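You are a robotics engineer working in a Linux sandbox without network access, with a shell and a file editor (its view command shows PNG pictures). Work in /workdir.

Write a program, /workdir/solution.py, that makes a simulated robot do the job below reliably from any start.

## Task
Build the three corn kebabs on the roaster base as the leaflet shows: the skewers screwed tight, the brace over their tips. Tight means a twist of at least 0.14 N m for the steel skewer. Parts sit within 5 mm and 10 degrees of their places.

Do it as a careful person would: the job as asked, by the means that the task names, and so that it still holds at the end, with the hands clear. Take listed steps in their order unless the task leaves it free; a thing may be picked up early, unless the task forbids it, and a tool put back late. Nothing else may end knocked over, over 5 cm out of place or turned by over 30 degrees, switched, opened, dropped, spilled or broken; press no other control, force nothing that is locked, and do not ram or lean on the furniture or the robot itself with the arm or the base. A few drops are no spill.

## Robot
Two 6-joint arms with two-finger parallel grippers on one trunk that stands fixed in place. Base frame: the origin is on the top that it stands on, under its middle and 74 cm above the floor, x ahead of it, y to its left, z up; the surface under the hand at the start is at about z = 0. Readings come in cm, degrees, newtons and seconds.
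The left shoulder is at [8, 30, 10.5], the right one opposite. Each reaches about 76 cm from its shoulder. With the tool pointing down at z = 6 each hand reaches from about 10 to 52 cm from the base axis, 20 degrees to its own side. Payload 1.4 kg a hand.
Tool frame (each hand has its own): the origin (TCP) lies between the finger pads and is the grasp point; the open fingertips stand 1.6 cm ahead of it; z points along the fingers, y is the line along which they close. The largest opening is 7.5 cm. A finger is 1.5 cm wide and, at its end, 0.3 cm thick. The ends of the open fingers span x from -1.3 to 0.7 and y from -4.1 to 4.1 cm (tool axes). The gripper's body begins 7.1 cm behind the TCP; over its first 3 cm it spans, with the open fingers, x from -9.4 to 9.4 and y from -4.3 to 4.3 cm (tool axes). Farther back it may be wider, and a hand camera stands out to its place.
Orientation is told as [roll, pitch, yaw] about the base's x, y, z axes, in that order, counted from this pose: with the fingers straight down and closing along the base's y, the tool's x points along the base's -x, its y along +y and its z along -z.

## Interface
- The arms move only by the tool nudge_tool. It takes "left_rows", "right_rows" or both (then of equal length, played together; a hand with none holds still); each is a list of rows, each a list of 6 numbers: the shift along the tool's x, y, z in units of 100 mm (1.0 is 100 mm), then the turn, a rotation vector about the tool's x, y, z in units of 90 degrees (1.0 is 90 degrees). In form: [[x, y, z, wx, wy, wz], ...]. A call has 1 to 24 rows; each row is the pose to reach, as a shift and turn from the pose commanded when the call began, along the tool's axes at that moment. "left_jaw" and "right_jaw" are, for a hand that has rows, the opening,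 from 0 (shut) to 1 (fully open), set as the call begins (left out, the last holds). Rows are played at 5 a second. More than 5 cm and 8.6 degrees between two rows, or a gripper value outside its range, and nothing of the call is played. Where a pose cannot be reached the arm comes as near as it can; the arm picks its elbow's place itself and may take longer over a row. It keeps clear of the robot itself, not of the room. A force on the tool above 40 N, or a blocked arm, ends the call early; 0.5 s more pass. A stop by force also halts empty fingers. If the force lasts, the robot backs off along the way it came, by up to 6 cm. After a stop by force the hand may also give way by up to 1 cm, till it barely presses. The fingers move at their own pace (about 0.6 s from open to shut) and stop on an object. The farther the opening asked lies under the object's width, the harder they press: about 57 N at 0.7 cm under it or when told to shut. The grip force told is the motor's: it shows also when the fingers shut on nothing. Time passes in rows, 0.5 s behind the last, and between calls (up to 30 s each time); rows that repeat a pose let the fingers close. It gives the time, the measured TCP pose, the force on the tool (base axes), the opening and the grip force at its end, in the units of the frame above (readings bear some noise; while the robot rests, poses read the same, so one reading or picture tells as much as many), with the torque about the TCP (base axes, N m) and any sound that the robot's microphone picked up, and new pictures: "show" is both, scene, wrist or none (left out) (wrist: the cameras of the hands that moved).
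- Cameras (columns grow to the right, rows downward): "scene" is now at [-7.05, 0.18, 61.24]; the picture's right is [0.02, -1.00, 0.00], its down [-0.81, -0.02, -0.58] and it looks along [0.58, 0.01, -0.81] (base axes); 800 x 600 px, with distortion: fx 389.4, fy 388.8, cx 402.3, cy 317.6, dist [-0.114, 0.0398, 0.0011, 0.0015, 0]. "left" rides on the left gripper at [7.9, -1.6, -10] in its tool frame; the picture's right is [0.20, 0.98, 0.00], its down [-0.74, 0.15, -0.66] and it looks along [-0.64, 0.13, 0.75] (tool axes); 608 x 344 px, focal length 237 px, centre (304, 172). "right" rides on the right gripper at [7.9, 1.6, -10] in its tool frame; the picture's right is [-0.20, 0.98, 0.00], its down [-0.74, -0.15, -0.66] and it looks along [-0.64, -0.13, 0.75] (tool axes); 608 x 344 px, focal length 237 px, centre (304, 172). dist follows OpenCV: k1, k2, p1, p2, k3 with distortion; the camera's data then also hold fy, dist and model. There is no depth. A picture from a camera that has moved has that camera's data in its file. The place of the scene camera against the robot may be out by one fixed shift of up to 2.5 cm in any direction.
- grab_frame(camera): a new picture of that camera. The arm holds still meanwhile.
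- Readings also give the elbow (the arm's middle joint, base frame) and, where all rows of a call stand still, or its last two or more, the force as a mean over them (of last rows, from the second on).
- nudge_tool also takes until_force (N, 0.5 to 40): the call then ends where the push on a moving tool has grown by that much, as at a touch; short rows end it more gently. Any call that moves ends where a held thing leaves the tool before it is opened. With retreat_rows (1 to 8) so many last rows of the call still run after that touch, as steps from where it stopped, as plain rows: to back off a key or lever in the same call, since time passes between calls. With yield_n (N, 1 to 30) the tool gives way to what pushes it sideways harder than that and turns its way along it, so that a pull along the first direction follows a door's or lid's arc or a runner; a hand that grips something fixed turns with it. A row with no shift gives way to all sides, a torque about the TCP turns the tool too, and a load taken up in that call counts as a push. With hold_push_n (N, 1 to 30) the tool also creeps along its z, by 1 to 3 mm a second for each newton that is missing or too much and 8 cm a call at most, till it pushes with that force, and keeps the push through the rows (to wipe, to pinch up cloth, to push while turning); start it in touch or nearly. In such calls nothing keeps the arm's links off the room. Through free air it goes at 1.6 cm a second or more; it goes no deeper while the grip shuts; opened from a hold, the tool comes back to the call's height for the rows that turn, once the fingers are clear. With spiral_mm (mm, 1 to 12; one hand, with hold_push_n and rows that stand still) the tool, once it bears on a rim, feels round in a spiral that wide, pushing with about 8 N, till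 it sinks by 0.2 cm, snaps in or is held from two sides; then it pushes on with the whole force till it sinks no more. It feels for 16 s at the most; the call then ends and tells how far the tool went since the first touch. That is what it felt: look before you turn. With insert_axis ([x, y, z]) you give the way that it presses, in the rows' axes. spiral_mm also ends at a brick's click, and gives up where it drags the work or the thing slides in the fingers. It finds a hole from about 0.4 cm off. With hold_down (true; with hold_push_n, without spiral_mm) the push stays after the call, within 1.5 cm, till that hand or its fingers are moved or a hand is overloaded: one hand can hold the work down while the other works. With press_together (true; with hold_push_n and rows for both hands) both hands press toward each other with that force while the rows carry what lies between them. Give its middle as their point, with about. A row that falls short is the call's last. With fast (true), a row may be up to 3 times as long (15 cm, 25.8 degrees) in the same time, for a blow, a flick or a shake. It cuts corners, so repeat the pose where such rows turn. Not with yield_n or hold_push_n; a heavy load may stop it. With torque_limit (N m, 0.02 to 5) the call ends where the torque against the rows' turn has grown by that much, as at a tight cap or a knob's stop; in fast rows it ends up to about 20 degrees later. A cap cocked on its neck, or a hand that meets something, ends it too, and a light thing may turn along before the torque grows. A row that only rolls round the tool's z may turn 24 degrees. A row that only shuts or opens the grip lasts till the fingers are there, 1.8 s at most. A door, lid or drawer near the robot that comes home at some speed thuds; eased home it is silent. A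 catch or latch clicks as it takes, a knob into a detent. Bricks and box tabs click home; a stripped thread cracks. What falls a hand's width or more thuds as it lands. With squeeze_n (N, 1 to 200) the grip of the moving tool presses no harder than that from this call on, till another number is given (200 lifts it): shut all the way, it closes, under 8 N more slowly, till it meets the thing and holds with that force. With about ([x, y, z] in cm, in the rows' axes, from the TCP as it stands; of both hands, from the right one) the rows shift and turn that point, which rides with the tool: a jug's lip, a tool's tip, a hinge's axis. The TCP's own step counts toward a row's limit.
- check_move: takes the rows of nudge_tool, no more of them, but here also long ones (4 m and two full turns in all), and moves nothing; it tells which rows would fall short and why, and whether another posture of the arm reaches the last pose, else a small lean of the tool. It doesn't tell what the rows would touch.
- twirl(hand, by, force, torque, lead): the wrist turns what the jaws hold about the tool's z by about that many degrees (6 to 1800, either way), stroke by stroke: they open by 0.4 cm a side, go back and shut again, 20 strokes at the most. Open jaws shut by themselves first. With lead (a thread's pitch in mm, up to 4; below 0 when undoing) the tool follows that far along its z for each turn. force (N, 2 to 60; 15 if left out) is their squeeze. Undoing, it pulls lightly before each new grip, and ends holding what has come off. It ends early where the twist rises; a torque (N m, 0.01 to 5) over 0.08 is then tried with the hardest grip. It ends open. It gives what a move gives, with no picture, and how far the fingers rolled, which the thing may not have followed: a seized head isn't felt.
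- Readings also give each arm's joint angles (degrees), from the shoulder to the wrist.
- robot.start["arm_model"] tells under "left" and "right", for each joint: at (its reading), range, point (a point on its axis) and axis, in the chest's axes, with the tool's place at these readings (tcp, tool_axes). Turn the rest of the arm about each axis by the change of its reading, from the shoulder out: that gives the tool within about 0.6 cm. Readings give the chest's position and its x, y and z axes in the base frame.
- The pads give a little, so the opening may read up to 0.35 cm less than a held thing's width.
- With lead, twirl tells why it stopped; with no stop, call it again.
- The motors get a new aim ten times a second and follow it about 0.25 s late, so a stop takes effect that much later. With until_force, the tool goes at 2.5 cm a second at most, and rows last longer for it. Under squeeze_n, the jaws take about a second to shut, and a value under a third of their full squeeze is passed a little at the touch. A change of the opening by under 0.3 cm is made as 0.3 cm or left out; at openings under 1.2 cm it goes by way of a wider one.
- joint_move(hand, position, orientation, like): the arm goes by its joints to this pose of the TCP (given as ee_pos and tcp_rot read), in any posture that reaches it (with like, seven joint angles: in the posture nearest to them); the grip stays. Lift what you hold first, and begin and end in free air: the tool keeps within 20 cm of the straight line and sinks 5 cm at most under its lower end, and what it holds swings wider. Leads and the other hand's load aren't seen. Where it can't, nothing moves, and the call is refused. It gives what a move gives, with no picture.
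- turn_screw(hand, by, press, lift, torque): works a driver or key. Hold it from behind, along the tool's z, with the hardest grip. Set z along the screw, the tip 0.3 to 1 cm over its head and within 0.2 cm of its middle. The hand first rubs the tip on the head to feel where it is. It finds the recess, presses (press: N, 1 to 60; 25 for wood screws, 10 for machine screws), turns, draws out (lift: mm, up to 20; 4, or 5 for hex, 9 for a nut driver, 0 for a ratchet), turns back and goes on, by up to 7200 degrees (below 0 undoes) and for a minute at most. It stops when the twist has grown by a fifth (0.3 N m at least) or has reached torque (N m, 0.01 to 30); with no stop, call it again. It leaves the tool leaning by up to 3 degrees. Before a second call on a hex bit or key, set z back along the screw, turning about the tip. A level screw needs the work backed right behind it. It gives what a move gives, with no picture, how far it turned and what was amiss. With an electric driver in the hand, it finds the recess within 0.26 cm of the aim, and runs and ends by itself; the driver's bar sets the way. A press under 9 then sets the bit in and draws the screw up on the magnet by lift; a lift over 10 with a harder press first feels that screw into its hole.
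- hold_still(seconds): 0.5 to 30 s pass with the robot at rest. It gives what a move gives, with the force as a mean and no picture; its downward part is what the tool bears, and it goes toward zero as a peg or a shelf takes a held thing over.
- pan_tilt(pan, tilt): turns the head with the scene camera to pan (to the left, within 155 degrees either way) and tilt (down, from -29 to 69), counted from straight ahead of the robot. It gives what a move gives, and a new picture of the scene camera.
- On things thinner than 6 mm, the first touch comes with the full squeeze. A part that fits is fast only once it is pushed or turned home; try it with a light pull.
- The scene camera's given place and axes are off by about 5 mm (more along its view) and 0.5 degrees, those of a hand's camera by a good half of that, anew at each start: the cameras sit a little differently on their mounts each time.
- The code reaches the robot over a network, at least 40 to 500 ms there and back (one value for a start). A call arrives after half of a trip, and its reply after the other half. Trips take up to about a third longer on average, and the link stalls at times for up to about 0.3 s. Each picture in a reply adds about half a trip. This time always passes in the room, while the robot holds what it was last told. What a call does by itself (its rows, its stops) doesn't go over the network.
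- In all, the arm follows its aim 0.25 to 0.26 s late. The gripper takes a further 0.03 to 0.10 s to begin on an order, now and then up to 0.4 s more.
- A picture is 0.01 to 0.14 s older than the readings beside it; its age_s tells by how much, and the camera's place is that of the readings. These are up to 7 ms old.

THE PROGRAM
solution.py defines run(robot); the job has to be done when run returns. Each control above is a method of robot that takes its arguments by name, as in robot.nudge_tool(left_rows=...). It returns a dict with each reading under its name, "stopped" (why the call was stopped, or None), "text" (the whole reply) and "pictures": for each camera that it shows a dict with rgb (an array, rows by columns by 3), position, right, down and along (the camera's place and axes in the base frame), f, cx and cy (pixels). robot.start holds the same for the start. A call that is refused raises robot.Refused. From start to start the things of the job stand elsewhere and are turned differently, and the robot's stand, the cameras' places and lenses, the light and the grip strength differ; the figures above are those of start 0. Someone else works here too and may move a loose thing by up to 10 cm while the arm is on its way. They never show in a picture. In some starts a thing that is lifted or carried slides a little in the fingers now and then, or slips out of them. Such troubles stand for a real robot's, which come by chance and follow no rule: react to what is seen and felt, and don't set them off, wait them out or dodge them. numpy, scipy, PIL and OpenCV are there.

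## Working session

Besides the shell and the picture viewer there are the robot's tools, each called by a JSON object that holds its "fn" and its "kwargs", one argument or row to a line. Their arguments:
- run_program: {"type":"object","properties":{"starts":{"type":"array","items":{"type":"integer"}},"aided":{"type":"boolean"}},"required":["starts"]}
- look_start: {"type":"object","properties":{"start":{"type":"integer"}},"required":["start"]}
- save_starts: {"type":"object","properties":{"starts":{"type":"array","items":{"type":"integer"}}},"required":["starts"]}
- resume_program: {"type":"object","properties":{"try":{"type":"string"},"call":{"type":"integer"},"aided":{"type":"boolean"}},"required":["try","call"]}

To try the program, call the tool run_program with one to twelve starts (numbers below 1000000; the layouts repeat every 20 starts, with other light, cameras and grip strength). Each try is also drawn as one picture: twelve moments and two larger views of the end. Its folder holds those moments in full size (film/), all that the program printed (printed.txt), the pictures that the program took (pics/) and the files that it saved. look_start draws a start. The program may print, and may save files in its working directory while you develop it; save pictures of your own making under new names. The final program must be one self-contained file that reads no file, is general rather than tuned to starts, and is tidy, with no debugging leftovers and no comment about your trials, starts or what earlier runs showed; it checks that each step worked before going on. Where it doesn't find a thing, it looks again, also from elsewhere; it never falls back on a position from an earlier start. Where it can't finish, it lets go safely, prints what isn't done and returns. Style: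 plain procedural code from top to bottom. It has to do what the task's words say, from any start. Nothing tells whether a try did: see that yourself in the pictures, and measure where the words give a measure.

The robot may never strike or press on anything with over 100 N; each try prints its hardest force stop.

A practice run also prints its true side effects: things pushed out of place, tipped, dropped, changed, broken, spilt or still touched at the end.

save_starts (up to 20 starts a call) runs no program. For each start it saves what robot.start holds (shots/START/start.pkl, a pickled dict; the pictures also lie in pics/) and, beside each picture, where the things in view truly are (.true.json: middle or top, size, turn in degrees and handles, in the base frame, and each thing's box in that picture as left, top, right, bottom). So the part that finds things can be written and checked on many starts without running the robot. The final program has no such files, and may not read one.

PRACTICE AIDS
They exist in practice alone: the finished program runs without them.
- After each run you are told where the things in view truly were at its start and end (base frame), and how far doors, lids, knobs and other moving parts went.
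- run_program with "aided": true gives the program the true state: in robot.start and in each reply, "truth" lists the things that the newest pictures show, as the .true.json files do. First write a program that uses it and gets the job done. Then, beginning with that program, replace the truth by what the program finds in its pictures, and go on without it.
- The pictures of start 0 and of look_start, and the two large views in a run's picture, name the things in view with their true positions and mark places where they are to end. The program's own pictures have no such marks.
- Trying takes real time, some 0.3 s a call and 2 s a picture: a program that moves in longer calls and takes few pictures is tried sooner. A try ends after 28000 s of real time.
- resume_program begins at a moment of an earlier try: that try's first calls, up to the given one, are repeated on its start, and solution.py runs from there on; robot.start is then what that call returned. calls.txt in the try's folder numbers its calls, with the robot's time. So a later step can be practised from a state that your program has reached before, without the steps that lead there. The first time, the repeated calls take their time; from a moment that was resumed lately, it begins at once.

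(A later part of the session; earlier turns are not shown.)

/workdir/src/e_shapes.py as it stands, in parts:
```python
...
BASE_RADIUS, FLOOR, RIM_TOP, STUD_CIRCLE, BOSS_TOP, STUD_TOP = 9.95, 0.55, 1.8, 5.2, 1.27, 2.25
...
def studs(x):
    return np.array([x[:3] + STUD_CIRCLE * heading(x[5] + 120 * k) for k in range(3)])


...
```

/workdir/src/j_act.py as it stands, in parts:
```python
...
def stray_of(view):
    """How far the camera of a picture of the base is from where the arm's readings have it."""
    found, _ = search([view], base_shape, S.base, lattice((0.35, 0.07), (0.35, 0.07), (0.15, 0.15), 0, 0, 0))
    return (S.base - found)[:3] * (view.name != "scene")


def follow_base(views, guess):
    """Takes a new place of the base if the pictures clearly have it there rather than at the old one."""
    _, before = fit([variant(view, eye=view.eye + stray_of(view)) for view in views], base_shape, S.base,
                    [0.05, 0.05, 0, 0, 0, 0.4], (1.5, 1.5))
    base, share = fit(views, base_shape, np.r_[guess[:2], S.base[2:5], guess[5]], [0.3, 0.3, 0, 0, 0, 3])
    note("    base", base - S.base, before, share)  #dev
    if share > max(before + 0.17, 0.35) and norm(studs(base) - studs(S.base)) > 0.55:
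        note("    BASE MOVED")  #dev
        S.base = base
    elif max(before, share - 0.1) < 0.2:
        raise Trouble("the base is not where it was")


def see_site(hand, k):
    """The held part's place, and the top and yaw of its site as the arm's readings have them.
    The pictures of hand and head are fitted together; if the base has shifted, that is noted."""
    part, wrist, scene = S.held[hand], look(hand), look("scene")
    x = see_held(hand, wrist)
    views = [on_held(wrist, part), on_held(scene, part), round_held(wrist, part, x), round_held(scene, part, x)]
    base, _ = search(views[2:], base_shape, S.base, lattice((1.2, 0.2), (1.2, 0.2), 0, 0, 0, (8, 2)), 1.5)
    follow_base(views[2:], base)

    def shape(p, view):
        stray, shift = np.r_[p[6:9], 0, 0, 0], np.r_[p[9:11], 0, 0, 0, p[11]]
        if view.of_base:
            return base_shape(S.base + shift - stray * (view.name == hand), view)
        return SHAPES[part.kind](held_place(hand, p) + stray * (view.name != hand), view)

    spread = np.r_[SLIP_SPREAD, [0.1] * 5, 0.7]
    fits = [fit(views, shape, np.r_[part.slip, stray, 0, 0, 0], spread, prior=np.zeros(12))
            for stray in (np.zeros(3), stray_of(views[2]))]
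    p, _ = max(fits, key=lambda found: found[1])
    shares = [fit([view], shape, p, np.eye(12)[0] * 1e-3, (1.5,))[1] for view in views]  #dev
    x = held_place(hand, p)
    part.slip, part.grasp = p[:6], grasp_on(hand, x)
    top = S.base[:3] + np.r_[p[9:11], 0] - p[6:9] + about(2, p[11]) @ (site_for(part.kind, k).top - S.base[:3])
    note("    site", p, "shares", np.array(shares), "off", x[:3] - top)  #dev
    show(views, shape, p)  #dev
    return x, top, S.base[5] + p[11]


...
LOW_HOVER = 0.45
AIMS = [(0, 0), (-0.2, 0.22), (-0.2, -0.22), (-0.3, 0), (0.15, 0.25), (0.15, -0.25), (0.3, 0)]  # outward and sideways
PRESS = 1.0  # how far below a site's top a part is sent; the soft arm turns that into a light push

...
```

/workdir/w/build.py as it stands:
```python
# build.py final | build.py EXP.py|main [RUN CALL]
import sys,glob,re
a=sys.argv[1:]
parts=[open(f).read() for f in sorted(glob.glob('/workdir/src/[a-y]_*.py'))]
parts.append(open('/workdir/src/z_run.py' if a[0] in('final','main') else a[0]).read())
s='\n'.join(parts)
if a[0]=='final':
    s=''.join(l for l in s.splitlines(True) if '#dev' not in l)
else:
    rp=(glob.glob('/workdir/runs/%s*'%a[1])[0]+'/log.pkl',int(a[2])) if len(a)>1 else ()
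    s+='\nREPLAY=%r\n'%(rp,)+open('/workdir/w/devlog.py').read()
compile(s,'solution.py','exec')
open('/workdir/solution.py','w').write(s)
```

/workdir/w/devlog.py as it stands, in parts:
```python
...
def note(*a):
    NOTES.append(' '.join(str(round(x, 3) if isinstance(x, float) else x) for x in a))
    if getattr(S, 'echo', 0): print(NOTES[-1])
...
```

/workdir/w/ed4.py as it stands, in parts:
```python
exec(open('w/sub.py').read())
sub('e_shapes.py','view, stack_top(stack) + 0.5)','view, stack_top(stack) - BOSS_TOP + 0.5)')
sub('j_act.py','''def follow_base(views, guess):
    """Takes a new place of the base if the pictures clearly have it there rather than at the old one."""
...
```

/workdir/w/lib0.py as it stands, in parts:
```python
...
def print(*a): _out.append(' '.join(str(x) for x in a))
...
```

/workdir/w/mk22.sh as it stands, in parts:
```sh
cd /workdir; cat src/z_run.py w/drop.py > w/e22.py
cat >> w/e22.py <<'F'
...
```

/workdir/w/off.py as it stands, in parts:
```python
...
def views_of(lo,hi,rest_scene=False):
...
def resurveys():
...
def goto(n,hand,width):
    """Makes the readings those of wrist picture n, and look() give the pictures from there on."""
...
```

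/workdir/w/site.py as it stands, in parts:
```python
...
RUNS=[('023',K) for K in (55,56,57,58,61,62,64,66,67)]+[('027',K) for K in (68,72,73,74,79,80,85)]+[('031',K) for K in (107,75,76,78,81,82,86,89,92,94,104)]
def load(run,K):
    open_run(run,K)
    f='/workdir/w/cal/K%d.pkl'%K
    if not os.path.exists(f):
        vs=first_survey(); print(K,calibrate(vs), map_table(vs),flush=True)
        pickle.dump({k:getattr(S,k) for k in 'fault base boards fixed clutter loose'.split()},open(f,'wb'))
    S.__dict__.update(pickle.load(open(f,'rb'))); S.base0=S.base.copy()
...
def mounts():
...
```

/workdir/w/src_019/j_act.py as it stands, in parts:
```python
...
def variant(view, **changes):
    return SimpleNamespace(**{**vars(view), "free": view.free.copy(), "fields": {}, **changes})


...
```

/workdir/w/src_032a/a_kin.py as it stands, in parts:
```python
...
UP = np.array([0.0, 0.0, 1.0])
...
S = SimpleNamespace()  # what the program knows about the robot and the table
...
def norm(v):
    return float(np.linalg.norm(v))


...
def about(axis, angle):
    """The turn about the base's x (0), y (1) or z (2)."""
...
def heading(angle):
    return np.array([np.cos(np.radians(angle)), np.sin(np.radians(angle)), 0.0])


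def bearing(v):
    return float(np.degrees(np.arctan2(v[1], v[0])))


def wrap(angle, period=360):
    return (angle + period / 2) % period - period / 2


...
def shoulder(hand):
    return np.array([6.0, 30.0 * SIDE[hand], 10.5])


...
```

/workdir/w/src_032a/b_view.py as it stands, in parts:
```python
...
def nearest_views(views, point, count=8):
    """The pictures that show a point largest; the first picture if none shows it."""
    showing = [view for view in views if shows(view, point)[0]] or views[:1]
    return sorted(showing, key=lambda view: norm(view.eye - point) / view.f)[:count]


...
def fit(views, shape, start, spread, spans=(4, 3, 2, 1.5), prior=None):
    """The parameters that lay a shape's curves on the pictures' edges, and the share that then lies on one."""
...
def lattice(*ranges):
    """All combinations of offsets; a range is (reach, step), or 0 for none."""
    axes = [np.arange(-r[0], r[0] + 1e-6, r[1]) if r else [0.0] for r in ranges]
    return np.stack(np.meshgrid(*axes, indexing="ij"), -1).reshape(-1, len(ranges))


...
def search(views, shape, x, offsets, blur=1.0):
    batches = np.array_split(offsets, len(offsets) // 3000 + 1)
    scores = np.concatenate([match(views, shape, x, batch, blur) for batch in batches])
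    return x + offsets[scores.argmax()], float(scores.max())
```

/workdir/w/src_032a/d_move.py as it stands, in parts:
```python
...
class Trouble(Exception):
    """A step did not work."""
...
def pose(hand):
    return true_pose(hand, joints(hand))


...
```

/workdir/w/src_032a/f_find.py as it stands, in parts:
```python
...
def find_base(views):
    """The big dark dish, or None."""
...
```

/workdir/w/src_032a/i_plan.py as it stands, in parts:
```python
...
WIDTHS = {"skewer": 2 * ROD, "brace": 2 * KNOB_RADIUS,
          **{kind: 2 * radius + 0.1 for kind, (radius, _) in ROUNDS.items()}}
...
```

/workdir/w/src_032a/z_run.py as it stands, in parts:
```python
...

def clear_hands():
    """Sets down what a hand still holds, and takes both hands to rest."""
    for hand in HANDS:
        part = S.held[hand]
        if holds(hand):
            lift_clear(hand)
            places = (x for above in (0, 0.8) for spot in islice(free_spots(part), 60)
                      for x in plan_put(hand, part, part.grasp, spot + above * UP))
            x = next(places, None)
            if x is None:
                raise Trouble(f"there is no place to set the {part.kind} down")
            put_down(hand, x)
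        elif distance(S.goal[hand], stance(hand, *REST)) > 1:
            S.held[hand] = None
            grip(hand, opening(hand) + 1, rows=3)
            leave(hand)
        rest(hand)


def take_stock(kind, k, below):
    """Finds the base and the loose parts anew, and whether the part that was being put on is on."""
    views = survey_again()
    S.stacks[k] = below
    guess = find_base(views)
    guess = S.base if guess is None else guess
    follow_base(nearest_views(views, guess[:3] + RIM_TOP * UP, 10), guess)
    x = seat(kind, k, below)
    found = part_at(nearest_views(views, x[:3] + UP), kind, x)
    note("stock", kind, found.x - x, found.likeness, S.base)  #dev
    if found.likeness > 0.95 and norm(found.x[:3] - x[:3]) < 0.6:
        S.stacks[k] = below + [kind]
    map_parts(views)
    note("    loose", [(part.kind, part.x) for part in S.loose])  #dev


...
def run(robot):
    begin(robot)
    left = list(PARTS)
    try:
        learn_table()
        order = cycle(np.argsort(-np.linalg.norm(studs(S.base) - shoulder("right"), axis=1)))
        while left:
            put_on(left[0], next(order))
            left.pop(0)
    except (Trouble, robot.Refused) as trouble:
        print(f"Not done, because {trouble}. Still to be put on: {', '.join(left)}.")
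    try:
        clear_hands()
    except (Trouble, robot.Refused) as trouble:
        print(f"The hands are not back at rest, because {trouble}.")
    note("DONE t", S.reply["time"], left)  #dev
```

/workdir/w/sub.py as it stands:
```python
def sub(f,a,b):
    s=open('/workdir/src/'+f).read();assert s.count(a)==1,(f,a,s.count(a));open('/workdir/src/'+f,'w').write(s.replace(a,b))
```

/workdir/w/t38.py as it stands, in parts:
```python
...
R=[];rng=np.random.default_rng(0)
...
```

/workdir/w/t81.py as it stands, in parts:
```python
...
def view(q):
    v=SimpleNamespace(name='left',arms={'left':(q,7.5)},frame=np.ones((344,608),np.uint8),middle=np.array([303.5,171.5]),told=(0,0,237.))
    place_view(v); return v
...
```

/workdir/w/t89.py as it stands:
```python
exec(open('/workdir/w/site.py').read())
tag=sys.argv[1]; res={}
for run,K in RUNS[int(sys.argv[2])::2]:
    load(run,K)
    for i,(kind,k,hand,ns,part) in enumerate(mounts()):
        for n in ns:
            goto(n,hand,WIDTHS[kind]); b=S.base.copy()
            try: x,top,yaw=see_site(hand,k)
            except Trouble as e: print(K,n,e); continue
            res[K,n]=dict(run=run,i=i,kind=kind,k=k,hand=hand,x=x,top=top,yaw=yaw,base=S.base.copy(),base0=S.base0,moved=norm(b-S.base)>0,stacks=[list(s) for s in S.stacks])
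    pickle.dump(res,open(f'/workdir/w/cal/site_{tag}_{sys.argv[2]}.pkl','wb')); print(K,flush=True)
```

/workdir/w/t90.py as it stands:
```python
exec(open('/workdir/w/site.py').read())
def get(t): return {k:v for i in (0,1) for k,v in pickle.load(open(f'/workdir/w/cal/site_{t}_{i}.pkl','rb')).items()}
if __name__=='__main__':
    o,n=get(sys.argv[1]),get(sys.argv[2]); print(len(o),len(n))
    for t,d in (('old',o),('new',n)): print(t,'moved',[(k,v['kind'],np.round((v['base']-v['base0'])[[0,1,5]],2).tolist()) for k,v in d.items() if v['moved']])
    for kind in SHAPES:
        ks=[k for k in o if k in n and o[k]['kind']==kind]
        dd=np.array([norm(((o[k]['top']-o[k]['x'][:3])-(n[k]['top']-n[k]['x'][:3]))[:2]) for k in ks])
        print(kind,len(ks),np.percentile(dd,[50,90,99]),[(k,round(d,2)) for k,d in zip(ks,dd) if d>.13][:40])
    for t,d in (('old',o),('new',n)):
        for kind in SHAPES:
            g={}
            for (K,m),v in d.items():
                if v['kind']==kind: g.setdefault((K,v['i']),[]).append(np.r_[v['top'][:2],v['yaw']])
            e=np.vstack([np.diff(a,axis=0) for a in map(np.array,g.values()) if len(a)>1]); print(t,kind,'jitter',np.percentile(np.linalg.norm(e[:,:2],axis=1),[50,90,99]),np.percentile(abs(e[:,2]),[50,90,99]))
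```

```bash
cd /workdir && cat > w/t92.py <<'E'
exec(open('/workdir/w/t90.py').read().split("if __name__")[0])
n=get(sys.argv[1]); g={}
for (K,m),v in n.items():
    if v['kind']=='skewer': g.setdefault((K,v['i']),[]).append((m,v))
ok=[]; last=None
for (K,i),l in g.items():
    if K!=last: load(l[0][1]['run'],K); last=K
    ms=[]
    for m,v in l:
        goto(m,v['hand'],.4); p,a=pose(v['hand']); R=about(2,bearing(a[:,2]))
        ms.append(np.r_[R.T@(v['x'][:3]-v['top']),R[:2,:2].T@v['x'][3:5],np.degrees(np.arccos(-a[2,2])),wrap(bearing(a[:,2])-bearing(p-shoulder(v['hand']))),norm((p-shoulder(v['hand']))[:2])])
    if len(l)>4:
        print(K,i,l[0][1]['hand'],np.round(ms[1][5:]),' | '.join('%d: %.2f %.2f %.2f (%.1f)'%(m%100,*r[:4]) for (m,_),r in list(zip(l,ms))[1:]))
    else: ok.append(ms[-1])
ok=np.array(ok); print(len(ok),np.percentile(ok,[0,10,50,90,100],axis=0))
E
python3 w/t92.py new 2>&1 | tail -70
```

```text
61 0 right [41. -6. 50.] 13: -0.53 0.07 0.17 (3.3) | 23: -0.13 -0.23 0.51 (0.1) | 26: -0.18 -0.23 0.42 (-0.1) | 34: -0.72 0.07 0.54 (1.6) | 40: -0.25 0.08 0.42 (-0.2) | 44: -0.82 -0.04 0.53 (1.2) | 50: -0.31 -0.14 0.19 (0.4) | 56: -0.36 -0.33 0.26 (0.1) | 60: -0.74 -0.53 0.63 (1.0) | 65: -0.44 -0.23 0.28 (0.2) | 72: -0.42 0.11 0.44 (0.3) | 76: -0.87 0.06 0.62 (1.4) | 82: 0.13 0.31 0.38 (-0.1) | 86: -0.30 0.21 0.65 (1.4) | 95: -0.02 -0.25 0.28 (0.3)
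64 2 right [43.  2. 45.] 13: -0.12 0.13 0.40 (-0.1) | 22: -0.49 -0.08 0.32 (0.5) | 31: -0.43 -0.12 0.50 (0.9) | 40: -0.86 0.28 0.70 (1.5) | 48: -0.37 0.13 0.46 (-0.1)
72 0 right [42. -2. 43.] 4: -0.13 0.11 0.44 (1.0) | 8: -0.67 0.07 0.64 (2.2) | 17: -0.44 0.14 0.39 (0.7) | 21: -0.84 0.02 0.72 (1.2) | 30: -0.61 -0.25 0.43 (1.4) | 35: -0.48 -0.32 0.44 (-0.1) | 39: -0.94 -0.32 0.60 (1.4) | 46: -0.41 0.08 0.43 (-0.2)
80 0 right [44. -4. 42.] 12: -0.23 0.07 0.29 (0.2) | 16: -0.73 0.03 0.68 (1.5) | 21: -0.28 0.27 0.42 (-0.2) | 25: -0.85 0.18 0.82 (1.4) | 31: -0.32 -0.17 0.34 (0.2)
76 1 right [44.  5. 53.] 62: -0.19 0.15 0.17 (0.2) | 70: -0.20 0.14 0.33 (0.6) | 74: -0.65 0.15 0.75 (2.0) | 82: -0.48 0.08 0.44 (0.7) | 87: -0.31 0.21 0.35 (0.0) | 91: -0.82 0.33 0.62 (1.3) | 1: -0.67 -0.26 0.34 (0.7) | 5: -0.38 -0.43 0.37 (0.3) | 11: -0.42 -0.31 0.54 (0.4) | 15: -0.91 -0.14 0.58 (1.4) | 20: -0.55 0.07 0.28 (0.5)
86 2 right [44. -1. 49.] 50: -0.16 0.05 0.44 (-0.4) | 54: -0.60 0.15 0.68 (1.3) | 61: -0.49 0.22 0.47 (-0.0) | 65: -0.85 0.12 0.56 (1.3) | 71: -0.52 -0.44 0.32 (0.1) | 77: -0.46 -0.32 0.35 (0.1) | 81: -0.85 -0.28 0.45 (1.4) | 90: -0.73 -0.02 0.25 (0.6) | 95: -0.45 -0.02 0.40 (-0.2)
92 0 right [43. -2. 43.] 14: -0.29 0.03 0.36 (0.7) | 18: -0.69 0.10 0.75 (1.6) | 23: -0.30 0.21 0.39 (0.1) | 27: -0.82 0.13 0.82 (1.4) | 36: -0.48 -0.28 0.21 (0.5) | 46: -0.46 -0.24 0.36 (0.4) | 50: -0.81 -0.32 0.68 (1.4) | 56: -0.41 0.04 0.48 (0.5) | 60: -1.03 0.03 0.77 (2.0) | 68: 0.03 0.28 0.61 (0.5) | 72: -0.51 0.21 0.77 (1.3) | 78: -0.03 -0.11 0.21 (0.5) | 84: 0.03 -0.32 0.38 (0.4) | 88: -0.53 -0.32 0.64 (1.6) | 95: 0.06 0.03 0.32 (0.7)
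79 1 right [44. -1. 49.] 30: 0.04 0.14 0.28 (0.1) | 37: 0.07 0.07 0.15 (0.9) | 41: -0.52 0.03 0.38 (4.0) | 49: -0.18 0.02 0.26 (2.0) | 53: -0.65 0.19 0.45 (3.7) | 62: -0.12 -0.30 0.22 (1.3) | 66: -0.66 -0.31 0.42 (2.9) | 72: -0.28 0.01 0.23 (1.3) | 76: -0.80 0.05 0.25 (2.9) | 86: 0.38 0.15 0.44 (0.7) | 94: 0.15 0.27 0.32 (2.4) | 3: 0.15 0.21 0.17 (1.5) | 7: -0.36 0.20 0.29 (3.2) | 17: -0.02 -0.28 0.15 (3.6) | 24: 0.15 -0.42 0.29 (1.2) | 29: 0.28 -0.32 0.17 (1.2) | 33: -0.31 -0.32 0.31 (3.3) | 43: 0.08 -0.07 -0.01 (2.7) | 52: 0.35 0.09 0.37 (1.5) | 61: 0.15 -0.11 -0.07 (3.0)
82 2 right [45.  5. 41.] 73: -0.43 0.07 0.66 (-2.3) | 77: -0.80 0.27 0.95 (-2.0) | 82: -0.65 0.28 0.69 (-2.9) | 86: -1.20 0.33 0.89 (-0.7) | 92: -0.53 -0.18 0.51 (-3.1) | 96: -0.95 -0.19 0.80 (-2.3) | 1: -0.66 0.09 0.51 (-3.9)
89 1 right [42. -7. 48.] 69: -0.33 0.12 0.47 (0.4) | 73: -0.80 0.08 0.67 (3.0) | 80: -0.50 0.30 0.59 (0.3) | 84: -0.79 0.27 0.74 (-0.3) | 91: -0.59 -0.28 0.33 (0.6) | 95: -0.94 -0.37 0.82 (1.8) | 4: -0.51 -0.10 0.30 (-0.2) | 13: -1.19 -0.14 0.15 (2.2) | 23: -0.91 0.05 0.24 (-0.2) | 35: -0.80 -0.14 0.83 (0.4) | 45: -0.36 0.31 0.38 (1.2) | 50: -0.04 0.16 0.33 (-0.7) | 55: -0.41 0.31 0.39 (1.0) | 66: -0.50 0.21 0.55 (0.6) | 75: 0.11 -0.29 0.75 (-0.5) | 78: -0.19 -0.30 0.51 (1.1) | 82: -0.57 -0.31 0.62 (1.5) | 88: -0.08 -0.02 0.51 (-0.3)
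71 [[-0.5  -0.17  0.12 -0.93 -0.98 40.77 -7.52 24.15]
 [-0.3  -0.07  0.23 -0.31 -0.54 42.65 -4.73 37.02]
 [-0.2   0.01  0.36  0.09  0.08 43.61 -0.31 46.2 ]
 [-0.06  0.12  0.51  0.66  0.48 44.35  5.   54.64]
 [ 0.15  0.14  0.54  2.2   1.07 45.02 16.97 57.65]]
```

```bash
cd /workdir && cat > w/ed5.py <<'E'
exec(open('w/sub.py').read())
sub('j_act.py','''AIMS = [(0, 0), (-0.2, 0.22), (-0.2, -0.22), (-0.3, 0), (0.15, 0.25), (0.15, -0.25), (0.3, 0)]  # outward and sideways
''','''# Where a part is tried, outward and sideways of its site. The hand's camera tells the distance outward least well.
AIMS = [(0, 0), (-0.25, 0), (0.25, 0), (0, 0), (-0.1, 0.2), (-0.1, -0.2), (0.4, 0), (-0.4, 0)]
''')
E
python3 w/ed5.py; cat > w/t93.py <<'E'
exec(open('/workdir/w/site.py').read())
rng=np.random.default_rng(1); out={}
for run,K in RUNS[::3]:
    load(run,K)
    for i,(kind,k,hand,ns,part) in enumerate(mounts()):
        if i not in (0,2,4,8,13,15): continue
        goto(ns[0],hand,WIDTHS[kind]); S.base=S.base0.copy(); x,top0,yaw=see_site(hand,k)
        for d in (.4,.7,1.1,2,3.5,7):
            S.base=S.base0+np.r_[d*heading(rng.uniform(0,360)),0,0,rng.normal(0,2)]
            try:
                x,top,yaw=see_site(hand,k); e=norm((top-top0)[:2]); r='ok' if e<.15 else 'near' if e<.4 else 'BAD'
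            except Trouble: r='trouble'
            out.setdefault(d,{}).setdefault(r,0); out[d][r]+=1
        S.base=S.base0.copy()
for d in out: print(d,out[d])
E
(export OMP_NUM_THREADS=1 OPENBLAS_NUM_THREADS=1; SRC=/workdir/w/src_032a timeout 570 python3 w/t93.py > w/a.txt 2>&1 & timeout 570 python3 w/t93.py > w/b.txt 2>&1; wait); cat w/a.txt w/b.txt
```

```text
0.4 {'ok': 49, 'BAD': 5}
0.7 {'ok': 49, 'BAD': 4, 'near': 1}
1.1 {'ok': 51, 'BAD': 3}
2 {'trouble': 2, 'BAD': 17, 'ok': 19, 'near': 16}
3.5 {'trouble': 35, 'BAD': 19}
7 {'trouble': 39, 'BAD': 15}
0.4 {'ok': 54}
0.7 {'ok': 50, 'BAD': 3, 'near': 1}
1.1 {'ok': 54}
2 {'trouble': 2, 'BAD': 15, 'ok': 27, 'near': 10}
3.5 {'trouble': 36, 'BAD': 18}
7 {'trouble': 38, 'BAD': 16}
```

```bash
cd /workdir && cat > w/ed6.py <<'E'
exec(open('w/sub.py').read())
s=open('src/j_act.py').read()
a=s.index('def follow_base('); b=s.index('def see_site(')
s=s[:a]+'''def follow_base(views):
    """Takes a new place of the base if the pictures clearly have it there rather than at the old one.
    Tells how far it has moved."""
    far, old = find_base(views), S.base
    views = nearest_views(views, (old if far is None else far)[:3] + RIM_TOP * UP, 10) if len(views) > 10 else views
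    _, before = fit([variant(view, eye=view.eye + stray_of(view)) for view in views], base_shape, old,
                    [0.05, 0.05, 0, 0, 0, 0.4], (1.5, 1.5))
    near, _ = search(views, base_shape, old, lattice((1.2, 0.2), (1.2, 0.2), 0, 0, 0, (8, 2)), 1.5)
    base, share = max((fit(views, base_shape, np.r_[x[:2], old[2:5], x[5]], [0.3, 0.3, 0, 0, 0, 3])
                       for x in (near, far) if x is not None), key=lambda found: found[1])
    note("    base", base - S.base, before, share)  #dev
    if share > max(before + 0.17, 0.35) and norm(studs(base) - studs(old)) > 0.55:
        note("    BASE MOVED")  #dev
        S.base = base
    elif max(before, share - 0.1) < 0.2:
        raise Trouble("the base is not where it was")
    return norm(S.base[:2] - old[:2])


'''+s[b:]
open('src/j_act.py','w').write(s)
sub('j_act.py','''    base, _ = search(views[2:], base_shape, S.base, lattice((1.2, 0.2), (1.2, 0.2), 0, 0, 0, (8, 2)), 1.5)
    follow_base(views[2:], base)
''','''    if follow_base(views[2:]) > 1.5:
        raise Trouble("the base has been moved")
''')
sub('z_run.py','''    guess = find_base(views)
    guess = S.base if guess is None else guess
    follow_base(nearest_views(views, guess[:3] + RIM_TOP * UP, 10), guess)
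''','''    follow_base(views)
''')
sub('z_run.py','''    try:
        clear_hands()
    except (Trouble, robot.Refused) as trouble:
        print(f"The hands are not back at rest, because {trouble}.")
    note("DONE t", S.reply["time"], left)  #dev''','''    note("DONE t", S.reply["time"], left)  #dev
    for tries_left in (2, 1, 0):
        try:
            clear_hands()
            return
        except (Trouble, robot.Refused) as trouble:
            if not tries_left:
                print(f"The hands are not back at rest, because {trouble}.")''')
E
python3 w/ed6.py; sed -i "s/except Trouble: r='trouble'/except Trouble as t: r='moved ok' if norm(studs(S.base)-studs(S.base0))<.9 else 'moved wrong' if 'been' in str(t) else 'lost'/" w/t93.py
(export OMP_NUM_THREADS=1 OPENBLAS_NUM_THREADS=1; time timeout 570 python3 w/t93.py > w/b.txt 2>&1); cat w/b.txt
```

```text
0.4 {'ok': 54}
0.7 {'ok': 50, 'BAD': 3, 'near': 1}
1.1 {'ok': 54}
2 {'moved ok': 45, 'BAD': 2, 'moved wrong': 6, 'near': 1}
3.5 {'moved ok': 43, 'moved wrong': 9, 'BAD': 2}
7 {'moved ok': 43, 'moved wrong': 11}
real	6m41.802s
user	6m25.304s
sys	0m12.121s
```

```bash
cd /workdir && cat > w/ed7.py <<'E'
exec(open('w/sub.py').read())
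sub('j_act.py','''def follow_base(views):
    """Takes a new place of the base if the pictures clearly have it there rather than at the old one.
    Tells how far it has moved."""
    far, old = find_base(views), S.base
    views = nearest_views(views, (old if far is None else far)[:3] + RIM_TOP * UP, 10) if len(views) > 10 else views
''','''def follow_base(views, far):
    """Takes a new place of the base, close by or at about the far one, if the pictures clearly have it there
    rather than at the old one. Tells how far it has moved."""
    old = S.base
''')
sub('j_act.py','follow_base(views[2:]) > 1.5','follow_base(views[2:], find_base(views[2:])) > 1.5')
sub('z_run.py','''    follow_base(views)
''','''    far = find_base(views)
    follow_base(nearest_views(views, (S.base if far is None else far)[:3] + RIM_TOP * UP, 10), far)
''')
E
python3 w/ed7.py; rm -rf w/src_032b; cp -r src w/src_032b
(export OMP_NUM_THREADS=1 OPENBLAS_NUM_THREADS=1; for i in 0 1; do SRC=/workdir/w/src_032b python3 w/t89.py new2 $i > w/b$i.txt 2>&1 & done; wait); cat w/b0.txt w/b1.txt | tr '\n' ' '; python3 w/t90.py new new2 | cut -c1-400
```

```text
Still running in the background as job /tmp/bash_jobs.1000/dd7af7dfbc89 (pid 23811).
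```

```bash
cd /workdir && cat /tmp/bash_jobs.1000/dd7af7dfbc89/stdout /tmp/bash_jobs.1000/dd7af7dfbc89/stderr; python3 w/build.py final && python3 w/lint.py && cp solution.py w/final_032.py && cp -r src w/src_032
```

```text
55 57 61 64 67 72 74 80 107 76 81 86 92 104 56 58 62 66 68 73 79 85 75 78 82 89 94 1263 1263
old moved []
new moved []
skewer 318 [0. 0. 0.] []
brace 98 [0. 0. 0.] []
corn 448 [0. 0. 0.] []
zucchini 205 [0. 0. 0.] []
sausage 194 [0. 0. 0.] []
old skewer jitter [0.07 0.16 0.23] [0.15 0.42 0.85]
old brace jitter [0.09 0.18 0.25] [0.23 0.56 0.76]
old corn jitter [0.09 0.18 0.24] [0.15 0.44 1.19]
old zucchini jitter [0.09 0.18 0.23] [0.19 0.48 0.72]
old sausage jitter [0.07 0.16 0.21] [0.16 0.48 0.78]
new skewer jitter [0.07 0.16 0.23] [0.15 0.42 0.85]
new brace jitter [0.09 0.18 0.25] [0.23 0.56 0.76]
new corn jitter [0.09 0.18 0.24] [0.15 0.44 1.19]
new zucchini jitter [0.09 0.18 0.23] [0.19 0.48 0.72]
new sausage jitter [0.07 0.16 0.21] [0.16 0.48 0.78]
unused top ['run']
long lines []
```

```bash
cd /workdir && cat > w/t94.py <<'E'
exec(open('/workdir/w/site.py').read())
for run,K,stacks in (('027',84,None),('023',60,None)):
    load(run,K); lo,hi=resurveys()[0]; vs=views_of(lo,hi)
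    S.stacks=[['skewer','corn','zucchini','sausage'] for _ in range(3)]
    for d in (0,.5,3,9):
        S.base=S.base0+np.r_[d*heading(70),0,0,d]
        t=time.process_time() if 'time' in dir() else 0
        far=find_base(vs); m=follow_base(nearest_views(vs,(S.base if far is None else far)[:3]+RIM_TOP*UP,10),far)
        print(K,d,round(m,2),S.base-S.base0)
E
python3 w/t94.py
```

```text
84 True True
84 0 0.0 [0. 0. 0. 0. 0. 0.]
84 0.5 0.0 [0.17 0.47 0.   0.   0.   0.5 ]
84 3 2.99 [-0.04  0.03  0.    0.    0.    0.25]
84 9 8.99 [-0.04  0.03  0.    0.    0.    0.25]
60 True True
60 0 0.0 [0. 0. 0. 0. 0. 0.]
60 0.5 0.0 [0.17 0.47 0.   0.   0.   0.5 ]
60 3 3.04 [-0.04 -0.03  0.    0.    0.    0.02]
60 9 9.04 [-0.04 -0.03  0.    0.    0.    0.02]
```

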